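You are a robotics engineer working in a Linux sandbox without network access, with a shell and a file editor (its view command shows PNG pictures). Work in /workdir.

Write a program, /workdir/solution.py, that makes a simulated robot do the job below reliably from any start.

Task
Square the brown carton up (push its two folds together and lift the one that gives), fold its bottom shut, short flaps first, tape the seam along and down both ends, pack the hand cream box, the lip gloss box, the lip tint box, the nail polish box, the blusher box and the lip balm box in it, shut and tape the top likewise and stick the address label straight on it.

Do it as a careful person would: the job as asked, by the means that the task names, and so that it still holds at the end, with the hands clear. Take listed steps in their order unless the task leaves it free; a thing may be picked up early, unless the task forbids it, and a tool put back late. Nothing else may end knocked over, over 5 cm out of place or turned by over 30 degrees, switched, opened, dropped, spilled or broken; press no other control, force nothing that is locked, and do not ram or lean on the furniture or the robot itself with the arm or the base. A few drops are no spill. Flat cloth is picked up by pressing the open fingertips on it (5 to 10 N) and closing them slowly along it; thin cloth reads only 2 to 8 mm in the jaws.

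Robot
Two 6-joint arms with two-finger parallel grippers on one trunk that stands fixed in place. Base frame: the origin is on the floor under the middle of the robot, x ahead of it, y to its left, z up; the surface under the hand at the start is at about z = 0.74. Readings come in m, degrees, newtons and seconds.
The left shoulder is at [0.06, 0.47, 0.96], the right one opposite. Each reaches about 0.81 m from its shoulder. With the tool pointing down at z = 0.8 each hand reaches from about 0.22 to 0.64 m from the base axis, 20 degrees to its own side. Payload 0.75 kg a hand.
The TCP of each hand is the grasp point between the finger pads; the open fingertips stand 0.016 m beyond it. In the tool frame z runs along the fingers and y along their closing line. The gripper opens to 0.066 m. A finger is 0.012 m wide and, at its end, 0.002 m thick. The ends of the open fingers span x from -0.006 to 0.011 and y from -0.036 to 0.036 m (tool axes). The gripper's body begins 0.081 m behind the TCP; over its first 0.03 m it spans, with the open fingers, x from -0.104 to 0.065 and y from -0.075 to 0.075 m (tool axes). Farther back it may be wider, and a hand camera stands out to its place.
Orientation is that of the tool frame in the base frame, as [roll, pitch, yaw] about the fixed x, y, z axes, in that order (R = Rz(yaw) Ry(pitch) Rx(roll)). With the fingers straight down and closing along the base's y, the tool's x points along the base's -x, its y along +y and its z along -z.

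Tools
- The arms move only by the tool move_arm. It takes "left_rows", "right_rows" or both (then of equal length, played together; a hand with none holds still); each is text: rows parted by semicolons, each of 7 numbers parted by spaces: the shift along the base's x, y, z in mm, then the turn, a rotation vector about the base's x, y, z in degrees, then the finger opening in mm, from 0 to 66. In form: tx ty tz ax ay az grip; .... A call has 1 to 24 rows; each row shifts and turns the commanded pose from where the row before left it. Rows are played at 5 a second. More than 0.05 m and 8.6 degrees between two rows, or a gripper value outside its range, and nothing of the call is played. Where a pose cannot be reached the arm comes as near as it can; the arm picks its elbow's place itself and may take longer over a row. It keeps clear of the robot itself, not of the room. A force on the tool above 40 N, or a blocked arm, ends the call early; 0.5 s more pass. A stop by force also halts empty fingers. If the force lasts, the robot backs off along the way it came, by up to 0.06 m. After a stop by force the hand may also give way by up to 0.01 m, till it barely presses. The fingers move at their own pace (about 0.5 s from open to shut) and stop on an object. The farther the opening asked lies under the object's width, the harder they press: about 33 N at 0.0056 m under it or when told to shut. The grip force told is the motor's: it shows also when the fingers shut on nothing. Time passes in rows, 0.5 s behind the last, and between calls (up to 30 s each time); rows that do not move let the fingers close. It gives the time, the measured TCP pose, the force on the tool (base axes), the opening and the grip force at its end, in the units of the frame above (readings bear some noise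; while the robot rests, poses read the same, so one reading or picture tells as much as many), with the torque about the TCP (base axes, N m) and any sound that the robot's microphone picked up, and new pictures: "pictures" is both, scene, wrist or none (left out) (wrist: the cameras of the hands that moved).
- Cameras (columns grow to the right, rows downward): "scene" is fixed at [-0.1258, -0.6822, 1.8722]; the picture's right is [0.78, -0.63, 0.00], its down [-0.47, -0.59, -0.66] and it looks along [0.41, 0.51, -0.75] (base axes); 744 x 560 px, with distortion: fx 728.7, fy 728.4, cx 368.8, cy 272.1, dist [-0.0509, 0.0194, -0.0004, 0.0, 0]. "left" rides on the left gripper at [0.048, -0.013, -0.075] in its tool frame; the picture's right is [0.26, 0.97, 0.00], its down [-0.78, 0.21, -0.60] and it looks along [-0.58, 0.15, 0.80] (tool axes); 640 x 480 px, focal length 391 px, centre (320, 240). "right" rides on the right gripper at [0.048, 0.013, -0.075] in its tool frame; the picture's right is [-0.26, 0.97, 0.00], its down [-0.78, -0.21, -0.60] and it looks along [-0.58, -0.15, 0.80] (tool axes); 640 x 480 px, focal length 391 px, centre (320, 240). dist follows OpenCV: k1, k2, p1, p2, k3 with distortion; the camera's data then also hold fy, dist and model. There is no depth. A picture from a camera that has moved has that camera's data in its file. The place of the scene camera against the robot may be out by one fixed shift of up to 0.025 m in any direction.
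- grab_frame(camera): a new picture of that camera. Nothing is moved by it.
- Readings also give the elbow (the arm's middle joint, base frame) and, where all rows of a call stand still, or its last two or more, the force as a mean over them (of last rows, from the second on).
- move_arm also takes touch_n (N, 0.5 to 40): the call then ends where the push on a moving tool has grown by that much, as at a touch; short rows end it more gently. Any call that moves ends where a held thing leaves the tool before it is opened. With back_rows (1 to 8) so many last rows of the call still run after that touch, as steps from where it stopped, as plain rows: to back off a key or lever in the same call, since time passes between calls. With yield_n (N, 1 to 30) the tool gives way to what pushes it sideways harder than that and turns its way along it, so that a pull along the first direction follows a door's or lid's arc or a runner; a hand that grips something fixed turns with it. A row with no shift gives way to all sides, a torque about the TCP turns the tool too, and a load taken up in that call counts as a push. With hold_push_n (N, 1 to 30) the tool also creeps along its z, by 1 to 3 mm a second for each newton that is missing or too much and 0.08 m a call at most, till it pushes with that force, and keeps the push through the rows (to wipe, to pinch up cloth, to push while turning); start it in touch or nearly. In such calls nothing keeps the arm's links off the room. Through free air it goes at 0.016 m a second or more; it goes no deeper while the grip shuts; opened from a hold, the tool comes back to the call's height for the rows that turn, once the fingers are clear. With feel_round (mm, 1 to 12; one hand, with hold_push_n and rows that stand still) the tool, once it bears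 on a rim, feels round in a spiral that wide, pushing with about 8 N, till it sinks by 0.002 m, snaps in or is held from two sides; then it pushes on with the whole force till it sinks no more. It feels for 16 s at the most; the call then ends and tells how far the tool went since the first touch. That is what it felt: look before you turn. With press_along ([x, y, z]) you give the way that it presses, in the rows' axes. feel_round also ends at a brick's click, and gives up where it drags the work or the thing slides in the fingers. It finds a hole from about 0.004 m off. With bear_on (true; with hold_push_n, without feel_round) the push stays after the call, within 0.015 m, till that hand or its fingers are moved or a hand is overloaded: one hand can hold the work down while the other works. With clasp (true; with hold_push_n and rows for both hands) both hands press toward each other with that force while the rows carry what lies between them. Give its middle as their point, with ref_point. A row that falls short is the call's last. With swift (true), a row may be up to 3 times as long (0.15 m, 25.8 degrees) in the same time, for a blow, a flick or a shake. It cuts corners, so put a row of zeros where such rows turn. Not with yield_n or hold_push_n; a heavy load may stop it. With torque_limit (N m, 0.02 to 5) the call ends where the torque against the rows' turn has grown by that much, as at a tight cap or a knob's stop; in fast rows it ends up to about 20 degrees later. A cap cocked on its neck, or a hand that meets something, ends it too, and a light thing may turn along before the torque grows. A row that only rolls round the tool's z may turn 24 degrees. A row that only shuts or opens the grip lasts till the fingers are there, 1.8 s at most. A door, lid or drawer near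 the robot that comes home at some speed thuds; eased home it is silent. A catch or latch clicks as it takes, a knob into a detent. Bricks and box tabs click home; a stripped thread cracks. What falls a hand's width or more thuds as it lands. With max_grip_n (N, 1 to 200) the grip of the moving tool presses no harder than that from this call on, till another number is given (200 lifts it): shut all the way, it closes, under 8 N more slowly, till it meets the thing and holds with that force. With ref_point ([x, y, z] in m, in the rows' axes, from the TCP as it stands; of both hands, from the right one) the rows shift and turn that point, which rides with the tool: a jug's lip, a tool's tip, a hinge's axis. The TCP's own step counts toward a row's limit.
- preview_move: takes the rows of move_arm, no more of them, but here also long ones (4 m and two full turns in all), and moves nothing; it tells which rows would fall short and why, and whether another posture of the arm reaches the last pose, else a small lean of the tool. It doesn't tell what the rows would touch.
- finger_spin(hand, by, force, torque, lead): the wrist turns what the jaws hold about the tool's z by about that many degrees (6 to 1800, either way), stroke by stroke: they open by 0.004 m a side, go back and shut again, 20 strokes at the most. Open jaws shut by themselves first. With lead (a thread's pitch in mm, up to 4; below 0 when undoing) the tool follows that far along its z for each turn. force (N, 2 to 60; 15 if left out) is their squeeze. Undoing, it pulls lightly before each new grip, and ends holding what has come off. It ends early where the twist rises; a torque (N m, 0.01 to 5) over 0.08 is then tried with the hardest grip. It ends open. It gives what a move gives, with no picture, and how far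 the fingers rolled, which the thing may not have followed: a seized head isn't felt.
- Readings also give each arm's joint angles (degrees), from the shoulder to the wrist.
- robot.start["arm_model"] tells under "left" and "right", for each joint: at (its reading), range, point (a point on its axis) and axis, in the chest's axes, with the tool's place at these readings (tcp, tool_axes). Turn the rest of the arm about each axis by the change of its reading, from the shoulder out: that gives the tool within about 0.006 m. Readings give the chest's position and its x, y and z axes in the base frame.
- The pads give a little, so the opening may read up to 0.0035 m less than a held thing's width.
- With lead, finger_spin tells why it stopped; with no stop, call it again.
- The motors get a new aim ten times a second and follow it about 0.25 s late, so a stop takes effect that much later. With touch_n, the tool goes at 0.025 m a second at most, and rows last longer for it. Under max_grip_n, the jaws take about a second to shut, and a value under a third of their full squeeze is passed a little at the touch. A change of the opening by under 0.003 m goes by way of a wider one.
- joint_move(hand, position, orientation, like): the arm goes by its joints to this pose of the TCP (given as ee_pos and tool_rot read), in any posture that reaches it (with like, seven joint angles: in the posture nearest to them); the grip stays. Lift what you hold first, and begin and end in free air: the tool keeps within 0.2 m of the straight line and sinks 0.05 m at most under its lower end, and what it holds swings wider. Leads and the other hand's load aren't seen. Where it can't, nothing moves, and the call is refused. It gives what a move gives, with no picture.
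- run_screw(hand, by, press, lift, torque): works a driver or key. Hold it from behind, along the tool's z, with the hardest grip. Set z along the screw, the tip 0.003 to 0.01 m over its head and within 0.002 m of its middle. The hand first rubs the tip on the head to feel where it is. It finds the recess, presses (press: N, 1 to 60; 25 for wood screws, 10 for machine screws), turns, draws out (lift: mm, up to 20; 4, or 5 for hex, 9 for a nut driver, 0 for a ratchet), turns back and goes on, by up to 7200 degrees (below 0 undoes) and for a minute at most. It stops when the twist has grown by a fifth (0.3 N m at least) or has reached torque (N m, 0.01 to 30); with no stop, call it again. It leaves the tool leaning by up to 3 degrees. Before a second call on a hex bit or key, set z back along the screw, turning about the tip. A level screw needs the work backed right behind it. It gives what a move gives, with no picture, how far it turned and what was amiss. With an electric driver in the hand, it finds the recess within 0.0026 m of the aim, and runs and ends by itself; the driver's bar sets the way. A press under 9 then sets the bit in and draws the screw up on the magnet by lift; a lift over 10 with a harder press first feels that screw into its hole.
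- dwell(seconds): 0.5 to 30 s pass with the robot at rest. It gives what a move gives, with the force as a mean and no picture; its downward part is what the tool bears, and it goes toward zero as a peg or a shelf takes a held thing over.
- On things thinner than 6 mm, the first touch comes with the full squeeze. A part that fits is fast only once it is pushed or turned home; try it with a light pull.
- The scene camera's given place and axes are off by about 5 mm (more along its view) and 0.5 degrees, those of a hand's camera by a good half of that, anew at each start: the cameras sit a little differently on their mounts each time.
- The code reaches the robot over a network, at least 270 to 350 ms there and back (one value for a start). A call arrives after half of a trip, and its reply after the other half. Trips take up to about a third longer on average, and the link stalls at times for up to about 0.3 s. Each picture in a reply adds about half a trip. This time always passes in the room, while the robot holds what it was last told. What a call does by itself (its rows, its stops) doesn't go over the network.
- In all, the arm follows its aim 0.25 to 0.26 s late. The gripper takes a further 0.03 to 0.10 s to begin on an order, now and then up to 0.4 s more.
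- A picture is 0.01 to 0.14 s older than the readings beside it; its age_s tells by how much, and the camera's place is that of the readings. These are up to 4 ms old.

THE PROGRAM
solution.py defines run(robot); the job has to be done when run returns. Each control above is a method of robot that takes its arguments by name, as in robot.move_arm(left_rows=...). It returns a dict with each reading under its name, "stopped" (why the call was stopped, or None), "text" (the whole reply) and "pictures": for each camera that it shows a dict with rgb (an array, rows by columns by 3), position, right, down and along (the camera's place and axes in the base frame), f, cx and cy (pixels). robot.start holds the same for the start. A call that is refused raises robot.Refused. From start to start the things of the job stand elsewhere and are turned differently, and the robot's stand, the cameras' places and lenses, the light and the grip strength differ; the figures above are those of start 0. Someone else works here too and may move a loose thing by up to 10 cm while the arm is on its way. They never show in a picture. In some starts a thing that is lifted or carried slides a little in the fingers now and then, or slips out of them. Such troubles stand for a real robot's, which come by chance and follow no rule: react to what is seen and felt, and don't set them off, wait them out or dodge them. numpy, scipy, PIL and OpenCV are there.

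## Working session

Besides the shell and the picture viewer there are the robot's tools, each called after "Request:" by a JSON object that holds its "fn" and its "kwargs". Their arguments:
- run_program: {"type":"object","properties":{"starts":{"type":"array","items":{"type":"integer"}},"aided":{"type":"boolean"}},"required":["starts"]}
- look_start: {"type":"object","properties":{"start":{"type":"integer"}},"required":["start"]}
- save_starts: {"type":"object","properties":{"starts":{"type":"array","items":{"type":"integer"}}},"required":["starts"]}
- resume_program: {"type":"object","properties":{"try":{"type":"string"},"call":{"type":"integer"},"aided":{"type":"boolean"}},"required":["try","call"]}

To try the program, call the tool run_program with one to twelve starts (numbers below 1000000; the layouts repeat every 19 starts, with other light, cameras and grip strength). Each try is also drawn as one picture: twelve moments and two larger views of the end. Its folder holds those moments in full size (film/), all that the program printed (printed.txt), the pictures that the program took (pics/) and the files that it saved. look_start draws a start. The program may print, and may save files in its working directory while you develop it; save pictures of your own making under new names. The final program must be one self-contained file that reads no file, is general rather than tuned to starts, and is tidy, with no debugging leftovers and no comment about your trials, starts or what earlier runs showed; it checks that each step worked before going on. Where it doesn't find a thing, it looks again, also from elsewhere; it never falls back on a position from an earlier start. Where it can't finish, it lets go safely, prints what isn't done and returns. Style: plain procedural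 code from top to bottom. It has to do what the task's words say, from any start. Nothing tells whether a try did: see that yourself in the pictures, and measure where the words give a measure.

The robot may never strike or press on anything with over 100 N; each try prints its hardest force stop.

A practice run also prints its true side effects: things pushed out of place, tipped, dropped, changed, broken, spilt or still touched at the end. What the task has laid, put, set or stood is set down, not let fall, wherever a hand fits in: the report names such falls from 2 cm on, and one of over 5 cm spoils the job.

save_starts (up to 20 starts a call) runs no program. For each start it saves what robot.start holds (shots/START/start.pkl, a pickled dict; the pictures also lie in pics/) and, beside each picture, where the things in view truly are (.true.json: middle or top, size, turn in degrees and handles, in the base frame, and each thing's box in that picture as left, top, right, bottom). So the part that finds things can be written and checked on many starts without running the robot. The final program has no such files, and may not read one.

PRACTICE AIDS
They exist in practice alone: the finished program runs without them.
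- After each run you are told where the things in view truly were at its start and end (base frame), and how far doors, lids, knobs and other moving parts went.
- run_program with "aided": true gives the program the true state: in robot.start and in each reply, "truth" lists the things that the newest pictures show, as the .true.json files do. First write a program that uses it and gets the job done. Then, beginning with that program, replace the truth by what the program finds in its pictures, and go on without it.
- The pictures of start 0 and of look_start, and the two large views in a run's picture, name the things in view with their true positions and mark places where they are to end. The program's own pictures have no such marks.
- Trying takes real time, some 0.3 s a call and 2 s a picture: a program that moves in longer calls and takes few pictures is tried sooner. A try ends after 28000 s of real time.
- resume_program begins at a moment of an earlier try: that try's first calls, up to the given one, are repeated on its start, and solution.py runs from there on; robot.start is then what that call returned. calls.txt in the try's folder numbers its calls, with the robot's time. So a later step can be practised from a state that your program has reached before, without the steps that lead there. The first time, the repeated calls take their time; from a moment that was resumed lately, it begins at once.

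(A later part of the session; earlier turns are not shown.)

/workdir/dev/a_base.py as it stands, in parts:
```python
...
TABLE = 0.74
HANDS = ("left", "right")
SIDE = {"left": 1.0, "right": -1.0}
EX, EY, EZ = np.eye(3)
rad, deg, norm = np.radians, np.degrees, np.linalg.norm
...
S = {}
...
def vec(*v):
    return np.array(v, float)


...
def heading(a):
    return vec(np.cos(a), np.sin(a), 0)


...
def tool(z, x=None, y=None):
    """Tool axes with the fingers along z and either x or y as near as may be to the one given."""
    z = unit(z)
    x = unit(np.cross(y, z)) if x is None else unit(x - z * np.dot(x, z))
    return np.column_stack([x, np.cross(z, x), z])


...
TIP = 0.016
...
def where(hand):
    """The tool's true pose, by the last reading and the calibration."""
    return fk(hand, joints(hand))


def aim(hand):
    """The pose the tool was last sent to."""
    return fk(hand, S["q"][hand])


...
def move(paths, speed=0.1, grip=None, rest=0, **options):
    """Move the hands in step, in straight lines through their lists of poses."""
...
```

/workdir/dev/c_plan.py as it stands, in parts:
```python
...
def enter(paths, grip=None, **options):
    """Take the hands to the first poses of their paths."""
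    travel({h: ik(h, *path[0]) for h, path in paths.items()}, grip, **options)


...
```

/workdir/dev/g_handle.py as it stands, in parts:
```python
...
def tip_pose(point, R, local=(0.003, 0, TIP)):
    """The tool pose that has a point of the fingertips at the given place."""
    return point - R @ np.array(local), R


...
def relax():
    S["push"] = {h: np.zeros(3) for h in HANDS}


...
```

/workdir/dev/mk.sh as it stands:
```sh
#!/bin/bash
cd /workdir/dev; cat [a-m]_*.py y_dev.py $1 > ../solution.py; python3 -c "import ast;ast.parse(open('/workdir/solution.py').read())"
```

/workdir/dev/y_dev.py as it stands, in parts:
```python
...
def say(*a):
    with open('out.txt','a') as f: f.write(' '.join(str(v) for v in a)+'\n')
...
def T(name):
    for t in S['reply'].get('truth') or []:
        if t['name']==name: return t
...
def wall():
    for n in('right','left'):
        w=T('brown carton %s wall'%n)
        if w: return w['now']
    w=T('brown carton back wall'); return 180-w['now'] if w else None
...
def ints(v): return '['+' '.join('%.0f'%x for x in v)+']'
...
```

Request:
{"fn": "run_program", "kwargs": {"starts": [4,8,10,13,16], "aided": true}}

```text
start 4: the program ran to its end; ended at 168 s after 45 calls; force stops 5, the hardest at 44 N; side effects: none; picture: runs/046_start4/film.png
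truly, at the start (base frame, m): brown carton middle [0.468, 0.092, 0.742], turned -93.0 degrees; hand cream box middle [0.473, 0.352, 0.762], turned 89.0 degrees; brown carton inside top [0.426, 0.094, 0.813], turned -93.0 degrees; lip gloss box middle [0.471, 0.277, 0.758], turned 89.0 degrees; lip tint box middle [0.615, 0.423, 0.759], turned 89.0 degrees; nail polish box middle [0.475, 0.427, 0.762], turned 89.0 degrees; blusher box middle [0.613, 0.348, 0.757], turned 89.0 degrees; lip balm box middle [0.611, 0.273, 0.758], turned 89.0 degrees; address label middle [0.415, -0.383, 0.82], turned -87.0 degrees; brown carton back bottom flap middle [0.378, -0.044, 0.751], turned to 0.0 degrees (shut 90.0, open 0.0); brown carton right bottom flap middle [0.381, -0.074, 0.744], turned to -0.0 degrees (shut 90.0, open 0.0); brown carton back wall middle [0.462, -0.047, 0.751], turned to 178.0 degrees (shut 90.0, open 0.0); brown carton right wall middle [0.461, -0.078, 0.744], turned to 2.0 degrees (shut 90.0, open 0.0); brown carton front bottom flap middle [0.384, 0.096, 0.742], turned to 0.0 degrees (shut 90.0, open 0.0); white goods tray middle [0.543, 0.35, 0.746], turned 89.0 degrees; brown carton left bottom flap middle [0.39, 0.126, 0.748], turned to 0.0 degrees (shut 90.0, open 0.0)
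truly, at the end (base frame, m): brown carton middle [0.378, 0.11, 0.742], turned -80.0 degrees; hand cream box middle [0.473, 0.352, 0.762], turned 89.0 degrees; brown carton inside top [0.337, 0.103, 0.813], turned -80.0 degrees; lip gloss box middle [0.471, 0.277, 0.758], turned 89.0 degrees; lip tint box middle [0.615, 0.423, 0.759], turned 89.0 degrees; nail polish box middle [0.475, 0.427, 0.762], turned 89.0 degrees; blusher box middle [0.613, 0.348, 0.757], turned 89.0 degrees; lip balm box middle [0.611, 0.273, 0.758], turned 89.0 degrees; address label middle [0.415, -0.383, 0.82], turned -87.0 degrees; brown carton left wall middle [0.373, 0.14, 0.748], turned to 2.0 degrees (shut 90.0, open 0.0); brown carton back bottom flap middle [0.319, -0.042, 0.75], turned to 0.3 degrees (shut 90.0, open 0.0); brown carton left bottom flap middle [0.294, 0.127, 0.748], turned to 0.1 degrees (shut 90.0, open 0.0); brown carton right bottom flap middle [0.327, -0.071, 0.744], turned to 0.0 degrees (shut 90.0, open 0.0); brown carton back wall middle [0.401, -0.028, 0.751], turned to 178.0 degrees (shut 90.0, open 0.0); brown carton right wall middle [0.406, -0.058, 0.744], turned to 2.0 degrees (shut 90.0, open 0.0); brown carton front bottom flap middle [0.295, 0.096, 0.742], turned to 0.0 degrees (shut 90.0, open 0.0)
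truly, parts that move: brown carton back bottom flap turns from 90 (shut) to 0 (open) degrees: 0 at the start, 0 to 0.3 on the way, 0.3 at the end; brown carton right bottom flap turns from 90 (shut) to 0 (open) degrees: -0 at the start, -0 to -0 on the way, 0 at the end; brown carton back wall turns from 90 (shut) to 0 (open) degrees: 178 at the start, 178 to 178 on the way, 178 at the end; brown carton right wall turns from 90 (shut) to 0 (open) degrees: 2 at the start, 2 to 2 on the way, 2 at the end; brown carton front bottom flap turns from 90 (shut) to 0 (open) degrees: 0 at the start, 0 to 0.1 on the way, 0 at the end; brown carton left bottom flap turns from 90 (shut) to 0 (open) degrees: 0 at the start, 0 to 0.1 on the way, 0.1 at the end; brown carton left wall turns from 90 (shut) to 0 (open) degrees: 2 at the start, 2 to 2.1 on the way, 2 at the end; brown carton left top flap turns from 90 (shut) to 0 (open) degrees: 0 at the start, 0 to 0.2 on the way, 0.2 at the end

start 8: the program ran to its end; ended at 136 s after 36 calls; force stops 0; side effects: none; picture: runs/046_start8/film.png
truly, at the start (base frame, m): brown carton middle [0.43, -0.02, 0.742], turned -89.0 degrees; hand cream box middle [0.508, 0.23, 0.762], turned -90.0 degrees; brown carton inside top [0.388, -0.02, 0.813], turned -89.0 degrees; lip gloss box middle [0.508, 0.305, 0.758], turned -90.0 degrees; lip tint box middle [0.368, 0.155, 0.759], turned -90.0 degrees; nail polish box middle [0.508, 0.155, 0.762], turned -90.0 degrees; blusher box middle [0.368, 0.23, 0.757], turned -90.0 degrees; lip balm box middle [0.368, 0.305, 0.758], turned -90.0 degrees; address label middle [0.397, -0.551, 0.82], turned -92.0 degrees; white goods tray middle [0.438, 0.23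, 0.746], turned -90.0 degrees; brown carton front bottom flap middle [0.346, -0.021, 0.742], turned to 0.0 degrees (shut 90.0, open 0.0); brown carton left bottom flap middle [0.349, 0.009, 0.748], turned to 0.0 degrees (shut 90.0, open 0.0); brown carton back bottom flap middle [0.348, -0.161, 0.751], turned to 0.0 degrees (shut 90.0, open 0.0); brown carton right bottom flap middle [0.353, -0.191, 0.744], turned to -0.0 degrees (shut 90.0, open 0.0); brown carton left wall middle [0.429, 0.011, 0.748], turned to 2.0 degrees (shut 90.0, open 0.0); brown carton back wall middle [0.432, -0.159, 0.751], turned to 178.0 degrees (shut 90.0, open 0.0)
truly, at the end (base frame, m): brown carton middle [0.431, 0.0, 0.742], turned -90.0 degrees; hand cream box middle [0.508, 0.231, 0.762], turned -90.0 degrees; brown carton inside top [0.389, 0.0, 0.814], turned -90.0 degrees; lip gloss box middle [0.508, 0.306, 0.758], turned -90.0 degrees; lip tint box middle [0.368, 0.156, 0.759], turned -90.0 degrees; nail polish box middle [0.508, 0.16, 0.762], turned -93.0 degrees; blusher box middle [0.368, 0.231, 0.757], turned -90.0 degrees; lip balm box middle [0.368, 0.306, 0.758], turned -90.0 degrees; address label middle [0.397, -0.551, 0.82], turned -92.0 degrees; brown carton left wall middle [0.431, 0.03, 0.748], turned to 2.0 degrees (shut 90.0, open 0.0); white goods tray middle [0.438, 0.231, 0.746], turned -90.0 degrees; brown carton left top flap middle [0.511, 0.031, 0.748], turned to 0.1 degrees (shut 90.0, open 0.0); brown carton left bottom flap middle [0.351, 0.03, 0.748], turned to 0.1 degrees (shut 90.0, open 0.0); brown carton front top flap middle [0.515, 0.001, 0.742], turned to 0.0 degrees (shut 90.0, open 0.0); brown carton front bottom flap middle [0.347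, -0.001, 0.742], turned to -0.0 degrees (shut 90.0, open 0.0); brown carton back wall middle [0.432, -0.14, 0.751], turned to 178.0 degrees (shut 90.0, open 0.0)
truly, parts that move: brown carton front bottom flap turns from 90 (shut) to 0 (open) degrees: 0 at the start, 0 to 0.1 on the way, -0 at the end; brown carton left bottom flap turns from 90 (shut) to 0 (open) degrees: 0 at the start, 0 to 0.1 on the way, 0.1 at the end; brown carton back bottom flap turns from 90 (shut) to 0 (open) degrees: 0 at the start, 0 to 0 on the way, 0 at the end; brown carton right bottom flap turns from 90 (shut) to 0 (open) degrees: -0 at the start, -0 to 0.1 on the way, 0.1 at the end; brown carton left wall turns from 90 (shut) to 0 (open) degrees: 2 at the start, 2 to 2 on the way, 2 at the end; brown carton back wall turns from 90 (shut) to 0 (open) degrees: 178 at the start, 178 to 178 on the way, 178 at the end; brown carton left top flap turns from 90 (shut) to 0 (open) degrees: 0 at the start, 0 to 0.1 on the way, 0.1 at the end; brown carton front top flap turns from 90 (shut) to 0 (open) degrees: 0 at the start, 0 to 0 on the way, 0 at the end

start 10: the program ran to its end; ended at 166 s after 47 calls; force stops 0; side effects: none; picture: runs/046_start10/film.png
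truly, at the start (base frame, m): hand cream box middle [0.508, 0.23, 0.762], turned -90.0 degrees; brown carton inside top [0.479, -0.008, 0.813], turned 179.0 degrees; lip gloss box middle [0.508, 0.305, 0.758], turned -90.0 degrees; lip tint box middle [0.368, 0.155, 0.759], turned -90.0 degrees; nail polish box middle [0.508, 0.155, 0.762], turned -90.0 degrees; blusher box middle [0.368, 0.23, 0.757], turned -90.0 degrees; lip balm box middle [0.368, 0.305, 0.758], turned -90.0 degrees; address label middle [0.417, -0.552, 0.82], turned -90.0 degrees; brown carton back wall middle [0.339, -0.046, 0.751], turned to 178.0 degrees (shut 90.0, open 0.0); brown carton back top flap middle [0.336, -0.13, 0.751], turned to 0.0 degrees (shut 90.0, open 0.0); brown carton right top flap middle [0.306, -0.126, 0.744], turned to -0.0 degrees (shut 90.0, open 0.0); brown carton back bottom flap middle [0.341, 0.037, 0.751], turned to 0.0 degrees (shut 90.0, open 0.0); brown carton front top flap middle [0.476, -0.134, 0.742], turned to 0.0 degrees (shut 90.0, open 0.0); brown carton left wall middle [0.509, -0.051, 0.748], turned to 2.0 degrees (shut 90.0, open 0.0); brown carton front bottom flap middle [0.481, 0.034, 0.742], turned to 0.0 degrees (shut 90.0, open 0.0); white goods tray middle [0.438, 0.23, 0.746], turned -90.0 degrees
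truly, at the end (base frame, m): brown carton middle [0.43, -0.013, 0.742], turned -93.0 degrees; hand cream box middle [0.508, 0.23, 0.762], turned -90.0 degrees; brown carton inside top [0.388, -0.011, 0.814], turned -93.0 degrees; lip tint box middle [0.368, 0.155, 0.759], turned -90.0 degrees; nail polish box middle [0.508, 0.155, 0.762], turned -90.0 degrees; blusher box middle [0.368, 0.23, 0.757], turned -90.0 degrees; address label middle [0.417, -0.552, 0.82], turned -90.0 degrees; brown carton left wall middle [0.431, 0.017, 0.748], turned to 2.0 degrees (shut 90.0, open 0.0); white goods tray middle [0.438, 0.23, 0.746], turned -90.0 degrees; brown carton left bottom flap middle [0.351, 0.021, 0.748], turned to 0.5 degrees (shut 90.0, open 0.0); brown carton left top flap middle [0.511, 0.014, 0.748], turned to -0.2 degrees (shut 90.0, open 0.0); brown carton front bottom flap middle [0.346, -0.009, 0.742], turned to -0.1 degrees (shut 90.0, open 0.0); brown carton front top flap middle [0.514, -0.017, 0.742], turned to 0.0 degrees (shut 90.0, open 0.0); brown carton right wall middle [0.422, -0.183, 0.744], turned to 2.0 degrees (shut 90.0, open 0.0); brown carton back wall middle [0.423, -0.153, 0.751], turned to 178.0 degrees (shut 90.0, open 0.0); brown carton right bottom flap middle [0.342, -0.179, 0.744], turned to -0.1 degrees (shut 90.0, open 0.0)
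truly, parts that move: brown carton back wall turns from 90 (shut) to 0 (open) degrees: 178 at the start, 178 to 178 on the way, 178 at the end; brown carton back top flap turns from 90 (shut) to 0 (open) degrees: 0 at the start, 0 to 0.8 on the way, 0.5 at the end; brown carton right top flap turns from 90 (shut) to 0 (open) degrees: -0 at the start, -0.3 to -0 on the way, -0.1 at the end; brown carton back bottom flap turns from 90 (shut) to 0 (open) degrees: 0 at the start, 0 to 0.7 on the way, 0.5 at the end; brown carton front top flap turns from 90 (shut) to 0 (open) degrees: 0 at the start, 0 to 0.1 on the way, 0 at the end; brown carton left wall turns from 90 (shut) to 0 (open) degrees: 2 at the start, 2 to 2 on the way, 2 at the end; brown carton front bottom flap turns from 90 (shut) to 0 (open) degrees: 0 at the start, -0.1 to 0.1 on the way, -0.1 at the end; brown carton left top flap turns from 90 (shut) to 0 (open) degrees: 0 at the start, -0.4 to 0 on the way, -0.2 at the end

start 13: the program ran to its end; ended at 289 s after 97 calls; force stops 1, the hardest at 40 N; side effects: none; picture: runs/046_start13/film.png
truly, at the start (base frame, m): hand cream box middle [0.467, 0.409, 0.762], turned -76.0 degrees; brown carton inside top [0.465, 0.088, 0.813], turned -175.0 degrees; lip gloss box middle [0.449, 0.482, 0.758], turned -76.0 degrees; lip tint box middle [0.349, 0.303, 0.759], turned -76.0 degrees; nail polish box middle [0.485, 0.336, 0.762], turned -76.0 degrees; blusher box middle [0.331, 0.376, 0.757], turned -76.0 degrees; lip balm box middle [0.313, 0.448, 0.758], turned -76.0 degrees; address label middle [0.383, -0.331, 0.82], turned -90.0 degrees; brown carton back top flap middle [0.338, -0.05, 0.751], turned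 to 0.0 degrees (shut 90.0, open 0.0); brown carton back wall middle [0.33, 0.033, 0.751], turned to 178.0 degrees (shut 90.0, open 0.0); brown carton right top flap middle [0.308, -0.049, 0.744], turned to -0.0 degrees (shut 90.0, open 0.0); brown carton front top flap middle [0.477, -0.037, 0.742], turned to 0.0 degrees (shut 90.0, open 0.0); brown carton back bottom flap middle [0.322, 0.116, 0.751], turned to 0.0 degrees (shut 90.0, open 0.0); brown carton left top flap middle [0.507, -0.031, 0.748], turned to 0.0 degrees (shut 90.0, open 0.0); red tape gun middle [0.419, -0.191, 0.774], turned 0.0 degrees; brown carton left wall middle [0.499, 0.049, 0.748], turned to 2.0 degrees (shut 90.0, open 0.0)
truly, at the end (base frame, m): brown carton middle [0.316, 0.064, 0.859], turned -92.0 degrees; hand cream box middle [0.462, 0.414, 0.762], turned -77.0 degrees; brown carton inside top [0.388, 0.062, 0.901], turned -92.0 degrees; lip gloss box middle [0.446, 0.487, 0.758], turned -77.0 degrees; lip tint box middle [0.343, 0.309, 0.759], turned -77.0 degrees; nail polish box middle [0.479, 0.341, 0.762], turned -77.0 degrees; blusher box middle [0.326, 0.382, 0.757], turned -77.0 degrees; lip balm box middle [0.31, 0.455, 0.758], turned -77.0 degrees; address label middle [0.383, -0.331, 0.82], turned -90.0 degrees; brown carton front bottom flap middle [0.316, 0.064, 0.943], turned to -0.1 degrees (shut 90.0, open 0.0); brown carton right bottom flap middle [0.387, -0.005, 0.909], turned to 80.8 degrees (shut 90.0, open 0.0); brown carton left bottom flap middle [0.39, 0.128, 0.904], turned to 88.7 degrees (shut 90.0, open 0.0); brown carton right wall middle [0.386, -0.04, 0.859], turned to 89.5 degrees (shut 90.0, open 0.0); brown carton left wall middle [0.391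, 0.164, 0.859], turned to 89.5 degrees (shut 90.0, open 0.0); brown carton back bottom flap middle [0.46, 0.06, 0.943], turned to 0.6 degrees (shut 90.0, open 0.0); brown carton back wall middle [0.46, 0.06, 0.859], turned to 90.5 degrees (shut 90.0, open 0.0)
truly, parts that move: brown carton back top flap turns from 90 (shut) to 0 (open) degrees: 0 at the start, 0 to 0.9 on the way, 0.9 at the end; brown carton back wall turns from 90 (shut) to 0 (open) degrees: 178 at the start, 45 to 178 on the way, 90.5 at the end; brown carton right top flap turns from 90 (shut) to 0 (open) degrees: -0 at the start, -0.4 to 0.7 on the way, -0.3 at the end; brown carton front top flap turns from 90 (shut) to 0 (open) degrees: 0 at the start, 0 to 1.4 on the way, 1.4 at the end; brown carton back bottom flap turns from 90 (shut) to 0 (open) degrees: 0 at the start, -11.7 to 2 on the way, 0.6 at the end; brown carton left top flap turns from 90 (shut) to 0 (open) degrees: 0 at the start, -1 to 0 on the way, -1 at the end; brown carton left wall turns from 90 (shut) to 0 (open) degrees: 2 at the start, 2 to 135 on the way, 89.5 at the end; brown carton front bottom flap turns from 90 (shut) to 0 (open) degrees: 0 at the start, -0.9 to 3 on the way, -0.1 at the end

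start 16: the program ran to its end; ended at 129 s after 36 calls; force stops 0; side effects: none; picture: runs/046_start16/film.png
truly, at the start (base frame, m): brown carton middle [0.353, 0.156, 0.742], turned -98.0 degrees; hand cream box middle [0.517, 0.441, 0.762], turned -92.0 degrees; brown carton inside top [0.311, 0.161, 0.813], turned -98.0 degrees; lip gloss box middle [0.52, 0.516, 0.758], turned -92.0 degrees; lip tint box middle [0.375, 0.37, 0.759], turned -92.0 degrees; nail polish box middle [0.515, 0.366, 0.762], turned -92.0 degrees; blusher box middle [0.377, 0.445, 0.757], turned -92.0 degrees; lip balm box middle [0.38, 0.52, 0.758], turned -92.0 degrees; address label middle [0.391, -0.328, 0.82], turned -99.0 degrees; brown carton back wall middle [0.335, 0.017, 0.751], turned to 178.0 degrees (shut 90.0, open 0.0); brown carton right wall middle [0.331, -0.013, 0.744], turned to 2.0 degrees (shut 90.0, open 0.0); brown carton back top flap middle [0.418, 0.006, 0.751], turned to 0.0 degrees (shut 90.0, open 0.0); brown carton right top flap middle [0.41, -0.023, 0.744], turned to -0.0 degrees (shut 90.0, open 0.0); brown carton back bottom flap middle [0.252, 0.028, 0.751], turned to 0.0 degrees (shut 90.0, open 0.0); brown carton right bottom flap middle [0.251, -0.002, 0.744], turned to -0.0 degrees (shut 90.0, open 0.0); brown carton front top flap middle [0.436, 0.145, 0.742], turned to 0.0 degrees (shut 90.0, open 0.0)
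truly, at the end (base frame, m): brown carton middle [0.454, 0.154, 0.742], turned -90.0 degrees; hand cream box middle [0.517, 0.441, 0.762], turned -92.0 degrees; brown carton inside top [0.411, 0.155, 0.813], turned -90.0 degrees; lip gloss box middle [0.52, 0.516, 0.758], turned -92.0 degrees; lip tint box middle [0.375, 0.37, 0.759], turned -92.0 degrees; blusher box middle [0.377, 0.445, 0.757], turned -92.0 degrees; lip balm box middle [0.38, 0.52, 0.758], turned -92.0 degrees; address label middle [0.391, -0.328, 0.82], turned -99.0 degrees; brown carton left wall middle [0.454, 0.185, 0.748], turned to 2.0 degrees (shut 90.0, open 0.0); brown carton left bottom flap middle [0.374, 0.185, 0.748], turned to 0.1 degrees (shut 90.0, open 0.0); brown carton left top flap middle [0.534, 0.184, 0.748], turned to 0.1 degrees (shut 90.0, open 0.0); brown carton front bottom flap middle [0.37, 0.155, 0.742], turned to 0.3 degrees (shut 90.0, open 0.0); brown carton front top flap middle [0.537, 0.154, 0.742], turned to 0.0 degrees (shut 90.0, open 0.0); red tape gun middle [0.449, -0.195, 0.774], turned -9.0 degrees; brown carton right wall middle [0.452, -0.016, 0.744], turned to 2.0 degrees (shut 90.0, open 0.0); white goods tray middle [0.447, 0.443, 0.746], turned -92.0 degrees
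truly, parts that move: brown carton back wall turns from 90 (shut) to 0 (open) degrees: 178 at the start, 178 to 178 on the way, 178 at the end; brown carton right wall turns from 90 (shut) to 0 (open) degrees: 2 at the start, 2 to 2 on the way, 2 at the end; brown carton back top flap turns from 90 (shut) to 0 (open) degrees: 0 at the start, 0 to 0 on the way, 0 at the end; brown carton right top flap turns from 90 (shut) to 0 (open) degrees: -0 at the start, -0 to -0 on the way, 0 at the end; brown carton back bottom flap turns from 90 (shut) to 0 (open) degrees: 0 at the start, 0 to 0 on the way, 0 at the end; brown carton right bottom flap turns from 90 (shut) to 0 (open) degrees: -0 at the start, -0 to -0 on the way, 0 at the end; brown carton front top flap turns from 90 (shut) to 0 (open) degrees: 0 at the start, 0 to 0.1 on the way, 0 at the end; brown carton left bottom flap turns from 90 (shut) to 0 (open) degrees: 0 at the start, 0 to 0.1 on the way, 0.1 at the end
```

```bash
cd /workdir/dev; cat > o.sh <<'E'
#!/bin/bash
# o.sh run start [from-pattern] [lines]
cut -c1-190 /workdir/runs/$1_start$2/out.txt | sed 's/\[-*[01] -*[01] -*[01] -*[01] -*[01] -*[01] -*[01] -*[01]\]//; s/^   #/#/' | grep -v "^  File\|^    [a-z~^]\|^  why\|^cand\|^$" | sed -n "/${3:-.}/,\$p" | head -${4:-400}
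E
chmod +x o.sh; for s in 4 8 10 16; do echo == $s; head -2 ../runs/046_start$s/out.txt; ./o.sh 046 $s "CKPT laid" 14; done; echo == 13; ./o.sh 046 13
```

```text
== 4
carton at [ 0.4745  0.0931 -1.6103] -92.3 [93 67 66 99 79 87 82 81 95 87]
layout 4 off [7 1 0] yaw err 0.735885791525986
CKPT laid call 22 t 111.2
#25 l[-0 2 1] r[0 -0 0] box [394 38 746] X-81/-0 Yz0 sh2 
#26 l[-0 9 1] r[-6 6 0] box [392 45 746] X-81/-0 Yz0 sh2 
#27 l[-0 9 1] r[-5 6 0] box [392 45 746] X-81/-0 Yz0 sh2 
[28] stopped in row 2 (left hand): the force on the tool passed its limit at 44 N (the readings are from after the stop); the commanded pose is now the measured one
#28 l[0 0 0] r[0 0 0] box [391 44 746] X-81/-0 Yz0 sh2 
#29 l[3 3 1] r[1 -1 0] box [396 40 757] X-80/3 Yz0 sh2 
#30 l[4 3 1] r[5 -3 2] box [399 41 765] X-80/6 Yz1 sh2 
#31 l[4 3 2] r[9 -6 3] box [400 42 773] X-79/9 Yz0 sh2 
#32 l[5 7 2] r[13 -9 4] box [402 44 785] X-79/12 Yz-0 sh2 
#33 l[6 13 2] r[18 -14 6] box [405 45 795] X-78/16 Yz-0 sh2 
[34] stopped in row 4 (left hand): the force on the tool passed its limit at 40 N (the readings are from after the stop); the commanded pose is now the measured one
#34 l[0 0 0] r[0 0 0] box [412 36 801] X-76/18 Yz-0 sh2 
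[35] stopped in row 11 (right hand): the arm was blocked (hand on something outside); the commanded pose is now the measured one
== 8
carton at [ 0.4299 -0.0194 -1.5603] -89.4 [107 80 77 70 82 88 78 72 98 81]
layout 8 off [-0 1 0] yaw err -0.3980479045796367
CKPT laid call 22 t 107.8
#25 l[-1 2 1] r[0 -1 -0] box [432 -91 746] X-89/-0 Yz0 sh2 
#26 l[3 6 0] r[-1 4 2] box [432 -86 747] X-89/-0 Yz-0 sh2 
#27 l[3 5 0] r[-0 3 1] box [433 -87 746] X-89/-0 Yz0 sh2 
#28 l[4 4 0] r[-1 1 -3] box [433 -88 749] X-90/0 Yz0 sh2 
#29 l[4 4 0] r[-1 -0 -3] box [433 -88 755] X-89/2 Yz0 sh2 
#30 l[4 3 1] r[0 -3 -3] box [433 -88 762] X-89/5 Yz0 sh2 
#31 l[4 4 1] r[1 -7 -3] box [434 -87 770] X-89/8 Yz-0 sh2 
#32 l[4 3 1] r[6 -15 -3] box [436 -85 782] X-88/11 Yz-0 sh2 
#33 l[4 4 1] r[12 -26 -2] box [439 -82 791] X-87/15 Yz-0 sh2 
#34 l[6 8 1] r[21 -41 -2] box [445 -75 801] X-86/18 Yz-1 sh2 
#35 l[6 3 2] r[6 -10 -2] box [437 -70 796] X-89/16 Yz0 sh2 
#36 l[-0 -1 -6] r[-0 2 -1] box [431 -69 746] X-90/-0 Yz-0 sh2 
raised False [ 0.4312 -0.051   0.801 ]
== 10
carton at [ 0.4837 -0.05   -3.1672] -181.5 [104 114 67 94 130 94 94 76 105 116]
layout 10 off [6 -0 0] yaw err -0.4648717146294377
CKPT laid call 33 t 137.5
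#36 l[-0 1 2] r[-0 -0 1] box [428 -101 746] X-92/-0 Yz-0 sh2 
#37 l[1 6 -0] r[-3 4 -0] box [428 -96 746] X-92/-0 Yz-0 sh2 
#38 l[2 6 -0] r[-3 4 -1] box [428 -96 746] X-92/-0 Yz-0 sh2 
#39 l[2 4 -0] r[-4 2 -5] box [427 -98 749] X-92/1 Yz-0 sh2 
#40 l[2 4 -0] r[-4 0 -5] box [428 -98 755] X-92/3 Yz-0 sh2 
#41 l[2 3 -0] r[-4 -3 -7] box [427 -98 761] X-93/5 Yz-1 sh2 
#42 l[2 4 -0] r[-2 -7 -5] box [429 -96 770] X-92/8 Yz-1 sh2 
#43 l[2 4 0] r[3 -15 -6] box [431 -94 780] X-91/11 Yz-1 sh2 
#44 l[3 6 1] r[7 -25 -5] box [435 -90 790] X-91/14 Yz-1 sh2 
#45 l[10 16 1] r[15 -34 -4] box [443 -77 800] X-90/18 Yz-1 sh2 
#46 l[9 7 1] r[2 -6 -5] box [435 -76 794] X-93/16 Yz-1 sh2 
#47 l[-0 1 -5] r[-1 2 -2] box [432 -83 747] X-93/0 Yz-0 sh2 
raised False [ 0.4293 -0.0527  0.801 ]
== 16
carton at [ 0.3545  0.152  -1.7133] -98.2 [74 79 76 86 94 101 83 76 59 101]
layout 16 off [2 -4 0] yaw err -0.1648978251251076
CKPT laid call 22 t 101.2
#25 l[-1 2 0] r[-1 -2 -0] box [452 91 746] X-91/-0 Yz0 sh2 
#26 l[1 6 0] r[-2 3 2] box [453 94 746] X-91/-1 Yz-0 sh2 
#27 l[2 6 0] r[-2 3 2] box [453 94 746] X-91/-0 Yz-0 sh2 
#28 l[2 5 0] r[-3 2 -7] box [453 93 746] X-91/-0 Yz-0 sh2 
#29 l[2 3 1] r[-3 -1 -10] box [453 91 751] X-91/1 Yz-0 sh2 
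#30 l[2 3 1] r[-3 -4 -12] box [453 92 757] X-91/3 Yz-0 sh2 
#31 l[2 3 1] r[0 -9 -13] box [455 92 764] X-91/6 Yz-0 sh2 
#32 l[3 11 1] r[4 -9 -6] box [457 94 779] X-90/11 Yz-0 sh2 
#33 l[7 20 1] r[6 -12 -8] box [460 92 788] X-90/14 Yz-0 sh2 
#34 l[14 32 2] r[13 -19 -5] box [467 89 799] X-90/18 Yz-0 sh2 
#35 l[7 8 1] r[6 -8 -8] box [460 86 792] X-91/15 Yz-1 sh2 
#36 l[-0 -1 -2] r[-2 -1 -9] box [454 80 746] X-91/-0 Yz0 sh2 
raised False [0.4529 0.1139 0.801 ]
== 13
carton at [ 0.4699  0.0442 -3.0425] -174.3 [99 97 88 85 100 89 77 64 92 71]
layout 13 off [1 -2 0] yaw err 0.6799677193330046
CKPT cal call 16 t 86.3
flat [0.4003 0.0373 0.74  ] -174 room 0.001 goal [0.41  0.074 0.74 ] -90 room -0.005
#18 l[2 0 5] r[-1 1 5] box [402 38 746] X-175/-0 Yz-0 sh2 
#19 l[4 0 5] r[-2 3 5] box [419 54 746] X-163/-0 Yz-0 sh2 
#20 l[3 -0 5] r[-2 2 5] box [434 68 746] X-149/-0 Yz-0 sh2 
#21 l[3 1 5] r[-2 3 5] box [450 83 746] X-137/-0 Yz-0 sh2 
see_flat [0.4993 0.1316] -136.5797070715959 ([0.5, 0.132, 0.742], -137.0)
flat [0.4494 0.0817 0.74  ] -137 room 0.000 goal [0.41  0.074 0.74 ] -90 room -0.005
#26 l[1 1 3] r[-1 -1 5] box [450 82 746] X-137/-0 Yz-0 sh2 
#27 l[4 1 3] r[-0 4 5] box [444 82 746] X-126/-0 Yz-0 sh2 
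#28 l[3 -1 3] r[7 -0 6] box [436 77 746] X-110/-0 Yz-0 sh2 
#29 l[1 -4 3] r[9 -3 6] box [422 73 746] X-94/-0 Yz-0 sh2 
see_flat [0.4255 0.1454] -94.07135674465857 ([0.426, 0.145, 0.742], -94.0)
flat [0.4215 0.0737 0.74  ] -94 room -0.005 goal [0.41  0.074 0.74 ] -90 room -0.005
CKPT laid call 32 t 139.4
#35 l[-1 2 1] r[-1 6 5] box [421 73 746] X-94/-0 Yz-0 sh2 
#36 l[2 6 0] r[-6 5 2] box [422 79 746] X-95/-0 Yz-0 sh2 
#37 l[2 6 0] r[-6 6 2] box [422 79 746] X-95/-0 Yz-0 sh2 
#38 l[2 3 1] r[-6 3 -6] box [421 77 747] X-95/-0 Yz-1 sh2 
#39 l[2 2 1] r[-7 0 -9] box [421 76 751] X-95/1 Yz-0 sh2 
#40 l[2 2 1] r[-5 -2 -9] box [422 76 758] X-95/4 Yz-0 sh2 
#41 l[2 2 1] r[-3 -7 -10] box [424 77 765] X-95/6 Yz-0 sh2 
#42 l[3 10 1] r[-0 -8 -8] box [425 79 777] X-94/10 Yz-1 sh2 
#43 l[5 19 1] r[3 -11 -8] box [427 79 786] X-94/13 Yz0 sh2 
[44] stopped in row 4 (left hand): the force on the tool passed its limit at 40 N (the readings are from after the stop); the commanded pose is now the measured one
#44 l[0 0 0] r[0 0 0] box [435 74 797] X-94/6 Yz-1 sh31 
#45 l[2 1 4] r[-3 10 10] box [422 70 815] X-95/-2 Yz-0 sh78 
#46 l[0 -1 5] r[-6 10 11] box [420 62 818] X-95/-1 Yz1 sh92 
#47 l[10 12 4] r[1 0 10] box [427 58 816] X-95/-2 Yz-0 sh97 
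#49 l[3 -1 3] r[-1 7 9] box [423 60 814] X-94/-0 Yz0 sh91 
#50 l[5 -0 4] r[-0 9 15] box [423 56 814] X-94/-0 Yz-0 sh87 
#51 l[4 1 4] r[0 11 28] box [422 52 814] X-94/-0 Yz-0 sh84 
#52 l[5 1 5] r[1 15 37] box [422 46 813] X-94/-0 Yz-0 sh78 
#53 l[6 0 4] r[1 5 8] box [422 25 797] X-94/-0 Yz-0 sh49 
raised True [0.4214 0.0723 0.801 ]
#56  box [422 25 797] X-94/-0 Yz-0 sh49 
CKPT raised call 56 t 193.3
#60 l[-1 -2 3] r[-3 0 -11] box [421 40 794] X-95/0 Yz-12 sh24 [1 0 -12 0 0 1 0 0]
#61 l[-1 0 -6] r[-3 0 -11] box [417 38 852] X-93/0 Yz-34 sh49 [1 0 -2 0 0 1 0 0]
#62 l[0 2 0] r[-3 0 -11] box [404 46 875] X-91/1 Yz-60 sh51 [1 0 -2 0 0 1 0 0]
#63 l[1 3 2] r[-3 0 -11] box [390 58 868] X-90/0 Yz-87 sh50 [1 0 -2 0 0 1 0 0]
#64 l[2 1 9] r[-3 0 -11] box [389 57 859] X-91/0 Yz-90 sh50 
#68  box [389 57 859] X-91/-0 Yz-90 sh50 
CKPT stood call 68 t 221.7
#70 l[2 -2 13] r[7 -0 14] box [393 57 859] X-91/0 Yz-90 sh50 [-0 4 -1 4 0 0 0 -1]
#71 l[0 -0 1] r[-1 4 -0] box [390 58 859] X-91/-0 Yz-90 sh49 
#72 l[-1 1 -3] r[-3 2 -2] box [389 58 862] X-91/0 Yz-89 sh65 
#73 l[-2 0 -1] r[-5 4 -1] box [387 59 862] X-92/-0 Yz-90 sh85 
#74 l[-2 -0 -1] r[-6 7 -1] box [386 60 863] X-92/0 Yz-90 sh104 [2 0 1 1 0 -0 1 -1]
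#75 l[-2 -1 0] r[-9 9 -1] box [385 60 864] X-92/-0 Yz-90 sh123 [2 0 2 1 0 -0 1 -1]
#76 l[-3 0 -1] r[-2 2 -0] box [389 57 863] X-91/0 Yz-89 sh135 [3 -0 2 0 0 -0 1 -1]
#77 l[-2 -0 -0] r[-0 2 0] box [389 57 864] X-90/0 Yz-89 sh135 [3 -0 2 0 0 -0 1 -1]
#78 l[-2 -3 -2] r[-10 10 -5] box [382 60 860] X-92/0 Yz-89 sh126 [0 -0 2 0 0 -0 1 -1]
#79 l[-1 -2 -2] r[-3 4 -5] box [387 58 860] X-92/-0 Yz-89 sh107 
#80 l[-1 -3 1] r[-2 4 -0] box [388 57 859] X-91/0 Yz-90 sh92 
#81 l[-1 -2 0] r[-0 1 -2] box [388 57 859] X-91/-0 Yz-90 sh92 
#82 l[-1 -0 -2] r[-1 1 -7] box [388 57 859] X-91/-0 Yz-90 sh92 
#84  box [388 57 859] X-91/-0 Yz-90 sh92 
CKPT square call 84 t 253.4
#86 l[1 0 1] r[-1 0 2] box [388 57 859] X-91/-0 Yz-90 sh92 
#87 l[-1 0 0] r[-2 0 0] box [388 58 859] X-91/0 Yz-90 sh91 
#88 l[2 4 0] r[0 -3 0] box [390 58 859] X-92/0 Yz-90 sh91 [-0 16 1 17 0 -0 1 -1]
#89 l[1 2 2] r[-0 -2 3] box [389 59 859] X-92/0 Yz-90 sh91 [-0 39 1 43 0 -0 1 -1]
#90 l[1 3 -0] r[1 -2 3] box [390 58 859] X-92/-0 Yz-90 sh91 [-0 63 1 68 0 -0 1 -1]
#91 l[-0 -2 4] r[-1 3 5] box [389 59 859] X-92/0 Yz-90 sh91 [-0 86 1 89 0 -0 1 -1]
#92 l[1 -1 3] r[3 -1 3] box [389 57 859] X-92/0 Yz-90 sh91 [-0 125 1 126 0 -0 1 -1]
#93 l[-0 -3 2] r[3 1 8] box [388 57 859] X-92/-0 Yz-90 sh91 [-0 134 1 146 0 -0 1 -1]
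#94  box [388 57 859] X-92/-0 Yz-90 sh91 [-0 134 1 147 0 -0 1 -1]
#95  box [389 60 859] X-91/0 Yz-90 sh90 [-0 81 1 89 0 -0 1 -1]
#97  box [389 60 859] X-91/-0 Yz-90 sh90 [-0 81 1 89 0 -0 1 -1]
CKPT short call 97 t 288.9
CKPT end call 97 t 288.9
```

```bash
cd /workdir/dev; cat > x31.py <<'E'
RESUME=('046_start16','laid')
def tipat(h,along,up,tilt):
    X=heading(S['flat'][2]); origin=vec(*S['flat'][:2],TABLE)
    R=tool(X*SIDE[h]*np.sin(rad(tilt))-EZ*np.cos(rad(tilt)),x=X*SIDE[h])
    return tip_pose(origin+X*along+EZ*up,R,(0.008,0,TIP))
def toe(h):
    p,R=where(h); return p+R@vec(0.008,0,TIP)
def main():
    X=heading(S['flat'][2]); l0,r0=-0.1,0.24
    enter({'left':[tipat('left',l0-0.007,0.05,20)],'right':[tipat('right',r0+0.007,0.05,20)]},{h:0.02 for h in HANDS})
    for lt,rt,hh in ((14,2,0.002),(17,2,0.002),(26,2,0.002),(20,20,0.006),(20,20,0.0075),(20,20,0.009),(20,20,0.0105),(16,20,0.006),(16,20,0.0075),(16,20,0.009),(16,20,0.0105),(26,20,0.0075),(26,20,0.009)):
        t=T('brown carton back wall')
        if t and 'MOCK' not in globals(): S['flat']=vec(*(vec(*t['centre'])+S['off']-0.14*heading(rad(t['yaw']) if 0 else S['flat'][2]))[:2],S['flat'][2])
        def P(lg,lu,rg,ru): return {'left':[tipat('left',l0-lg,lu,lt)],'right':[tipat('right',r0+rg,ru,rt)]}
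        move(P(0.007,0.018,0.007,0.018),0.06,rest=1)
        l,r=0.012*np.sin(rad(lt)),0.012*np.sin(rad(rt))
        move(P(0.005,l-0.003,0.005,r-0.003),0.02,rest=1)
        fl={'left':toe('left')[2]-TABLE-l,'right':toe('right')[2]-TABLE-r}
        up=hh+fl['right']; errs=[]
        for g in (0.003,0.001,0.0,0.0):
            move({'right':P(0,0,g,up)['right']},0.02,rest=1)
            e=toe('right')[2]-TABLE-fl['right']-hh; errs.append(e); up-=0.7*e*(g<0.002)
        o=[]
        for f,lift in ((3,0),(8,0),(11,0),(11,0.008),(11,0.016),(11,0.024)):
            S['push']={'left':f*X-3*EZ,'right':-f*X}
            move(P(0,l+fl['left'],0,up+lift),0.02,rest=1)
            w=wall() or 0; t=T('brown carton back wall')
            o.append('%.1f/%.1f(%.1f %.1f)'%(w,(t['centre'][2]-0.7505)*1000 if t else 0,1000*(toe('left')[2]-TABLE-fl['left']),1000*(toe('right')[2]-TABLE-fl['right'])))
            if (where('left')[0]-aim('left')[0]-where('right')[0]+aim('right')[0])@X>0.025: o.append('SLIP'); break
        say(lt,rt,hh,'fl',ints([1e4*fl[h] for h in HANDS]),'e',ints(np.array(errs)*1e4),*o)
        relax(); move(P(0.003,0.02,0.012,0.035),0.05)
        w=wall() or 0
        if w>2.6:
            move({'right':[tipat('right',r0-0.05,0.04,rt)]},0.1); S['push']['right']=-6*EZ
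            move({'right':[tipat('right',r0-0.05,0.014,rt)]},0.04,rest=1); relax()
            move({'right':[tipat('right',r0-0.05,0.04,rt),tipat('right',r0+0.012,0.035,rt)]},0.1); say('   rest',w,'->',wall())
E
./mk.sh x31.py; timeout 100 python3 mock.py | tail -3
```

```text
26 20 0.009 fl [-30 -31] e [-1 -1 -0 -0] 2.0/0.5(3.9 10.5) 2.0/0.5(5.1 13.1) SLIP
CKPT end call 140 t 182.4
```

Request:
{"fn": "resume_program", "kwargs": {"try": "046_start16", "call": 22, "aided": true}}

```text
start 16: the program ran to its end; ended at 307 s after 139 calls; force stops 0; side effects: none; picture: runs/047_start16/film.png
truly, at the start (base frame, m): brown carton middle [0.353, 0.156, 0.742], turned -98.0 degrees; hand cream box middle [0.517, 0.441, 0.762], turned -92.0 degrees; brown carton inside top [0.311, 0.161, 0.813], turned -98.0 degrees; lip gloss box middle [0.52, 0.516, 0.758], turned -92.0 degrees; lip tint box middle [0.375, 0.37, 0.759], turned -92.0 degrees; nail polish box middle [0.515, 0.366, 0.762], turned -92.0 degrees; blusher box middle [0.377, 0.445, 0.757], turned -92.0 degrees; lip balm box middle [0.38, 0.52, 0.758], turned -92.0 degrees; address label middle [0.391, -0.328, 0.82], turned -99.0 degrees; brown carton back wall middle [0.335, 0.017, 0.751], turned to 178.0 degrees (shut 90.0, open 0.0); brown carton right wall middle [0.331, -0.013, 0.744], turned to 2.0 degrees (shut 90.0, open 0.0); brown carton back top flap middle [0.418, 0.006, 0.751], turned to 0.0 degrees (shut 90.0, open 0.0); brown carton right top flap middle [0.41, -0.023, 0.744], turned to -0.0 degrees (shut 90.0, open 0.0); brown carton back bottom flap middle [0.252, 0.028, 0.751], turned to 0.0 degrees (shut 90.0, open 0.0); brown carton right bottom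 flap middle [0.251, -0.002, 0.744], turned to -0.0 degrees (shut 90.0, open 0.0); brown carton front top flap middle [0.436, 0.145, 0.742], turned to 0.0 degrees (shut 90.0, open 0.0)
truly, at the end (base frame, m): brown carton middle [0.464, 0.116, 0.742], turned -97.0 degrees; hand cream box middle [0.517, 0.441, 0.762], turned -92.0 degrees; brown carton inside top [0.422, 0.122, 0.813], turned -97.0 degrees; lip gloss box middle [0.52, 0.516, 0.758], turned -92.0 degrees; lip tint box middle [0.375, 0.37, 0.759], turned -92.0 degrees; nail polish box middle [0.515, 0.366, 0.762], turned -92.0 degrees; blusher box middle [0.377, 0.445, 0.757], turned -92.0 degrees; lip balm box middle [0.38, 0.52, 0.758], turned -92.0 degrees; address label middle [0.391, -0.329, 0.82], turned -99.0 degrees; red tape gun middle [0.456, -0.22, 0.774], turned -15.0 degrees; brown carton left wall middle [0.467, 0.146, 0.748], turned to 2.0 degrees (shut 90.0, open 0.0); brown carton right wall middle [0.442, -0.053, 0.744], turned to 2.0 degrees (shut 90.0, open 0.0); brown carton left bottom flap middle [0.388, 0.156, 0.748], turned to 0.0 degrees (shut 90.0, open 0.0); brown carton right top flap middle [0.522, -0.062, 0.744], turned to 0.3 degrees (shut 90.0, open 0.0); brown carton back wall middle [0.446, -0.023, 0.751], turned to 178.0 degrees (shut 90.0, open 0.0); white tool tray middle [0.446, -0.267, 0.746], turned -99.0 degrees
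truly, parts that move: brown carton back wall turns from 90 (shut) to 0 (open) degrees: 178 at the start, 178 to 178 on the way, 178 at the end; brown carton right wall turns from 90 (shut) to 0 (open) degrees: 2 at the start, 2 to 2 on the way, 2 at the end; brown carton back top flap turns from 90 (shut) to 0 (open) degrees: 0 at the start, 0 to 0 on the way, 0 at the end; brown carton right top flap turns from 90 (shut) to 0 (open) degrees: -0 at the start, -0 to 0.3 on the way, 0.3 at the end; brown carton back bottom flap turns from 90 (shut) to 0 (open) degrees: 0 at the start, -0.2 to 0 on the way, -0.2 at the end; brown carton right bottom flap turns from 90 (shut) to 0 (open) degrees: -0 at the start, -0 to 0.4 on the way, 0.3 at the end; brown carton front top flap turns from 90 (shut) to 0 (open) degrees: 0 at the start, 0 to 0.1 on the way, 0.1 at the end; brown carton left bottom flap turns from 90 (shut) to 0 (open) degrees: 0 at the start, 0 to 0 on the way, 0 at the end
```

```bash
cd /workdir/dev; ./o.sh 047 16
```

```text
14 2 0.002 fl [-6 20] e [16 17 48 -2] 2.0/-1.5(2.7 1.6) 2.0/-1.5(2.7 1.5) 2.0/-1.5(2.7 1.5) 2.0/-1.5(2.6 2.1) 2.0/2.5(3.0 7.3) 2.0/8.5(2.9 15.7)
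17 2 0.002 fl [-6 14] e [-10 -4 15 30] 2.0/-0.5(3.9 4.7) 2.0/-0.5(3.9 4.6) 2.0/-0.5(4.0 4.6) 2.0/0.5(3.8 5.4) 2.0/1.5(3.8 6.7) 2.0/6.5(3.7 14.8)
26 2 0.002 fl [-11 19] e [15 20 34 6] 2.0/-0.5(5.3 2.6) 2.0/-0.5(5.4 1.7) 2.0/-0.5(5.2 1.8) 2.0/-0.5(5.2 2.8) 2.0/3.5(5.2 8.5) 2.0/8.5(5.2 16.4)
20 20 0.006 fl [-9 48] e [-2 18 24 17] 2.0/-1.5(4.3 7.5) 2.0/-1.5(4.6 9.7) SLIP
20 20 0.0075 fl [-7 179] e [31 36 37 30] 2.0/-0.5(4.1 9.2) 2.0/-0.5(4.8 8.0) 2.0/-0.5(4.9 8.4) SLIP
20 20 0.009 fl [-8 158] e [7 8 9 7] 2.0/0.5(4.1 10.3) 2.0/0.5(4.2 11.0) 2.0/0.5(4.2 11.3) SLIP
20 20 0.0105 fl [-7 142] e [7 5 17 18] 2.0/-0.5(4.2 12.5) 2.0/-0.5(4.1 13.3) 2.0/-0.5(4.0 13.8) SLIP
16 20 0.006 fl [-9 126] e [12 15 16 16] 2.0/0.5(3.4 7.5) 2.0/0.5(3.5 8.7) 2.0/0.5(3.6 8.8) SLIP
16 20 0.0075 fl [-7 132] e [4 8 12 13] 2.0/0.5(3.7 9.4) 2.0/0.5(3.7 10.8) 2.0/0.5(3.8 11.4) SLIP
16 20 0.009 fl [-8 129] e [-2 -3 0 6] 2.0/0.5(3.6 11.2) 2.0/0.5(3.7 14.2) 2.0/0.5(3.6 15.3) SLIP
16 20 0.0105 fl [-8 127] e [-18 -0 4 7] 2.0/0.5(3.7 11.7) 2.0/0.5(3.6 12.1) 2.0/0.5(3.7 13.3) SLIP
26 20 0.0075 fl [-11 126] e [-4 4 17 19] 2.0/0.5(5.4 10.1) 2.0/-0.5(5.3 11.9) 2.0/-0.5(5.6 12.9) SLIP
26 20 0.009 fl [-11 128] e [-9 -4 11 15] 2.0/0.5(6.2 11.5) 2.0/0.5(5.3 13.0) 2.0/0.5(5.3 14.8) SLIP
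CKPT end call 161 t 307.1
```

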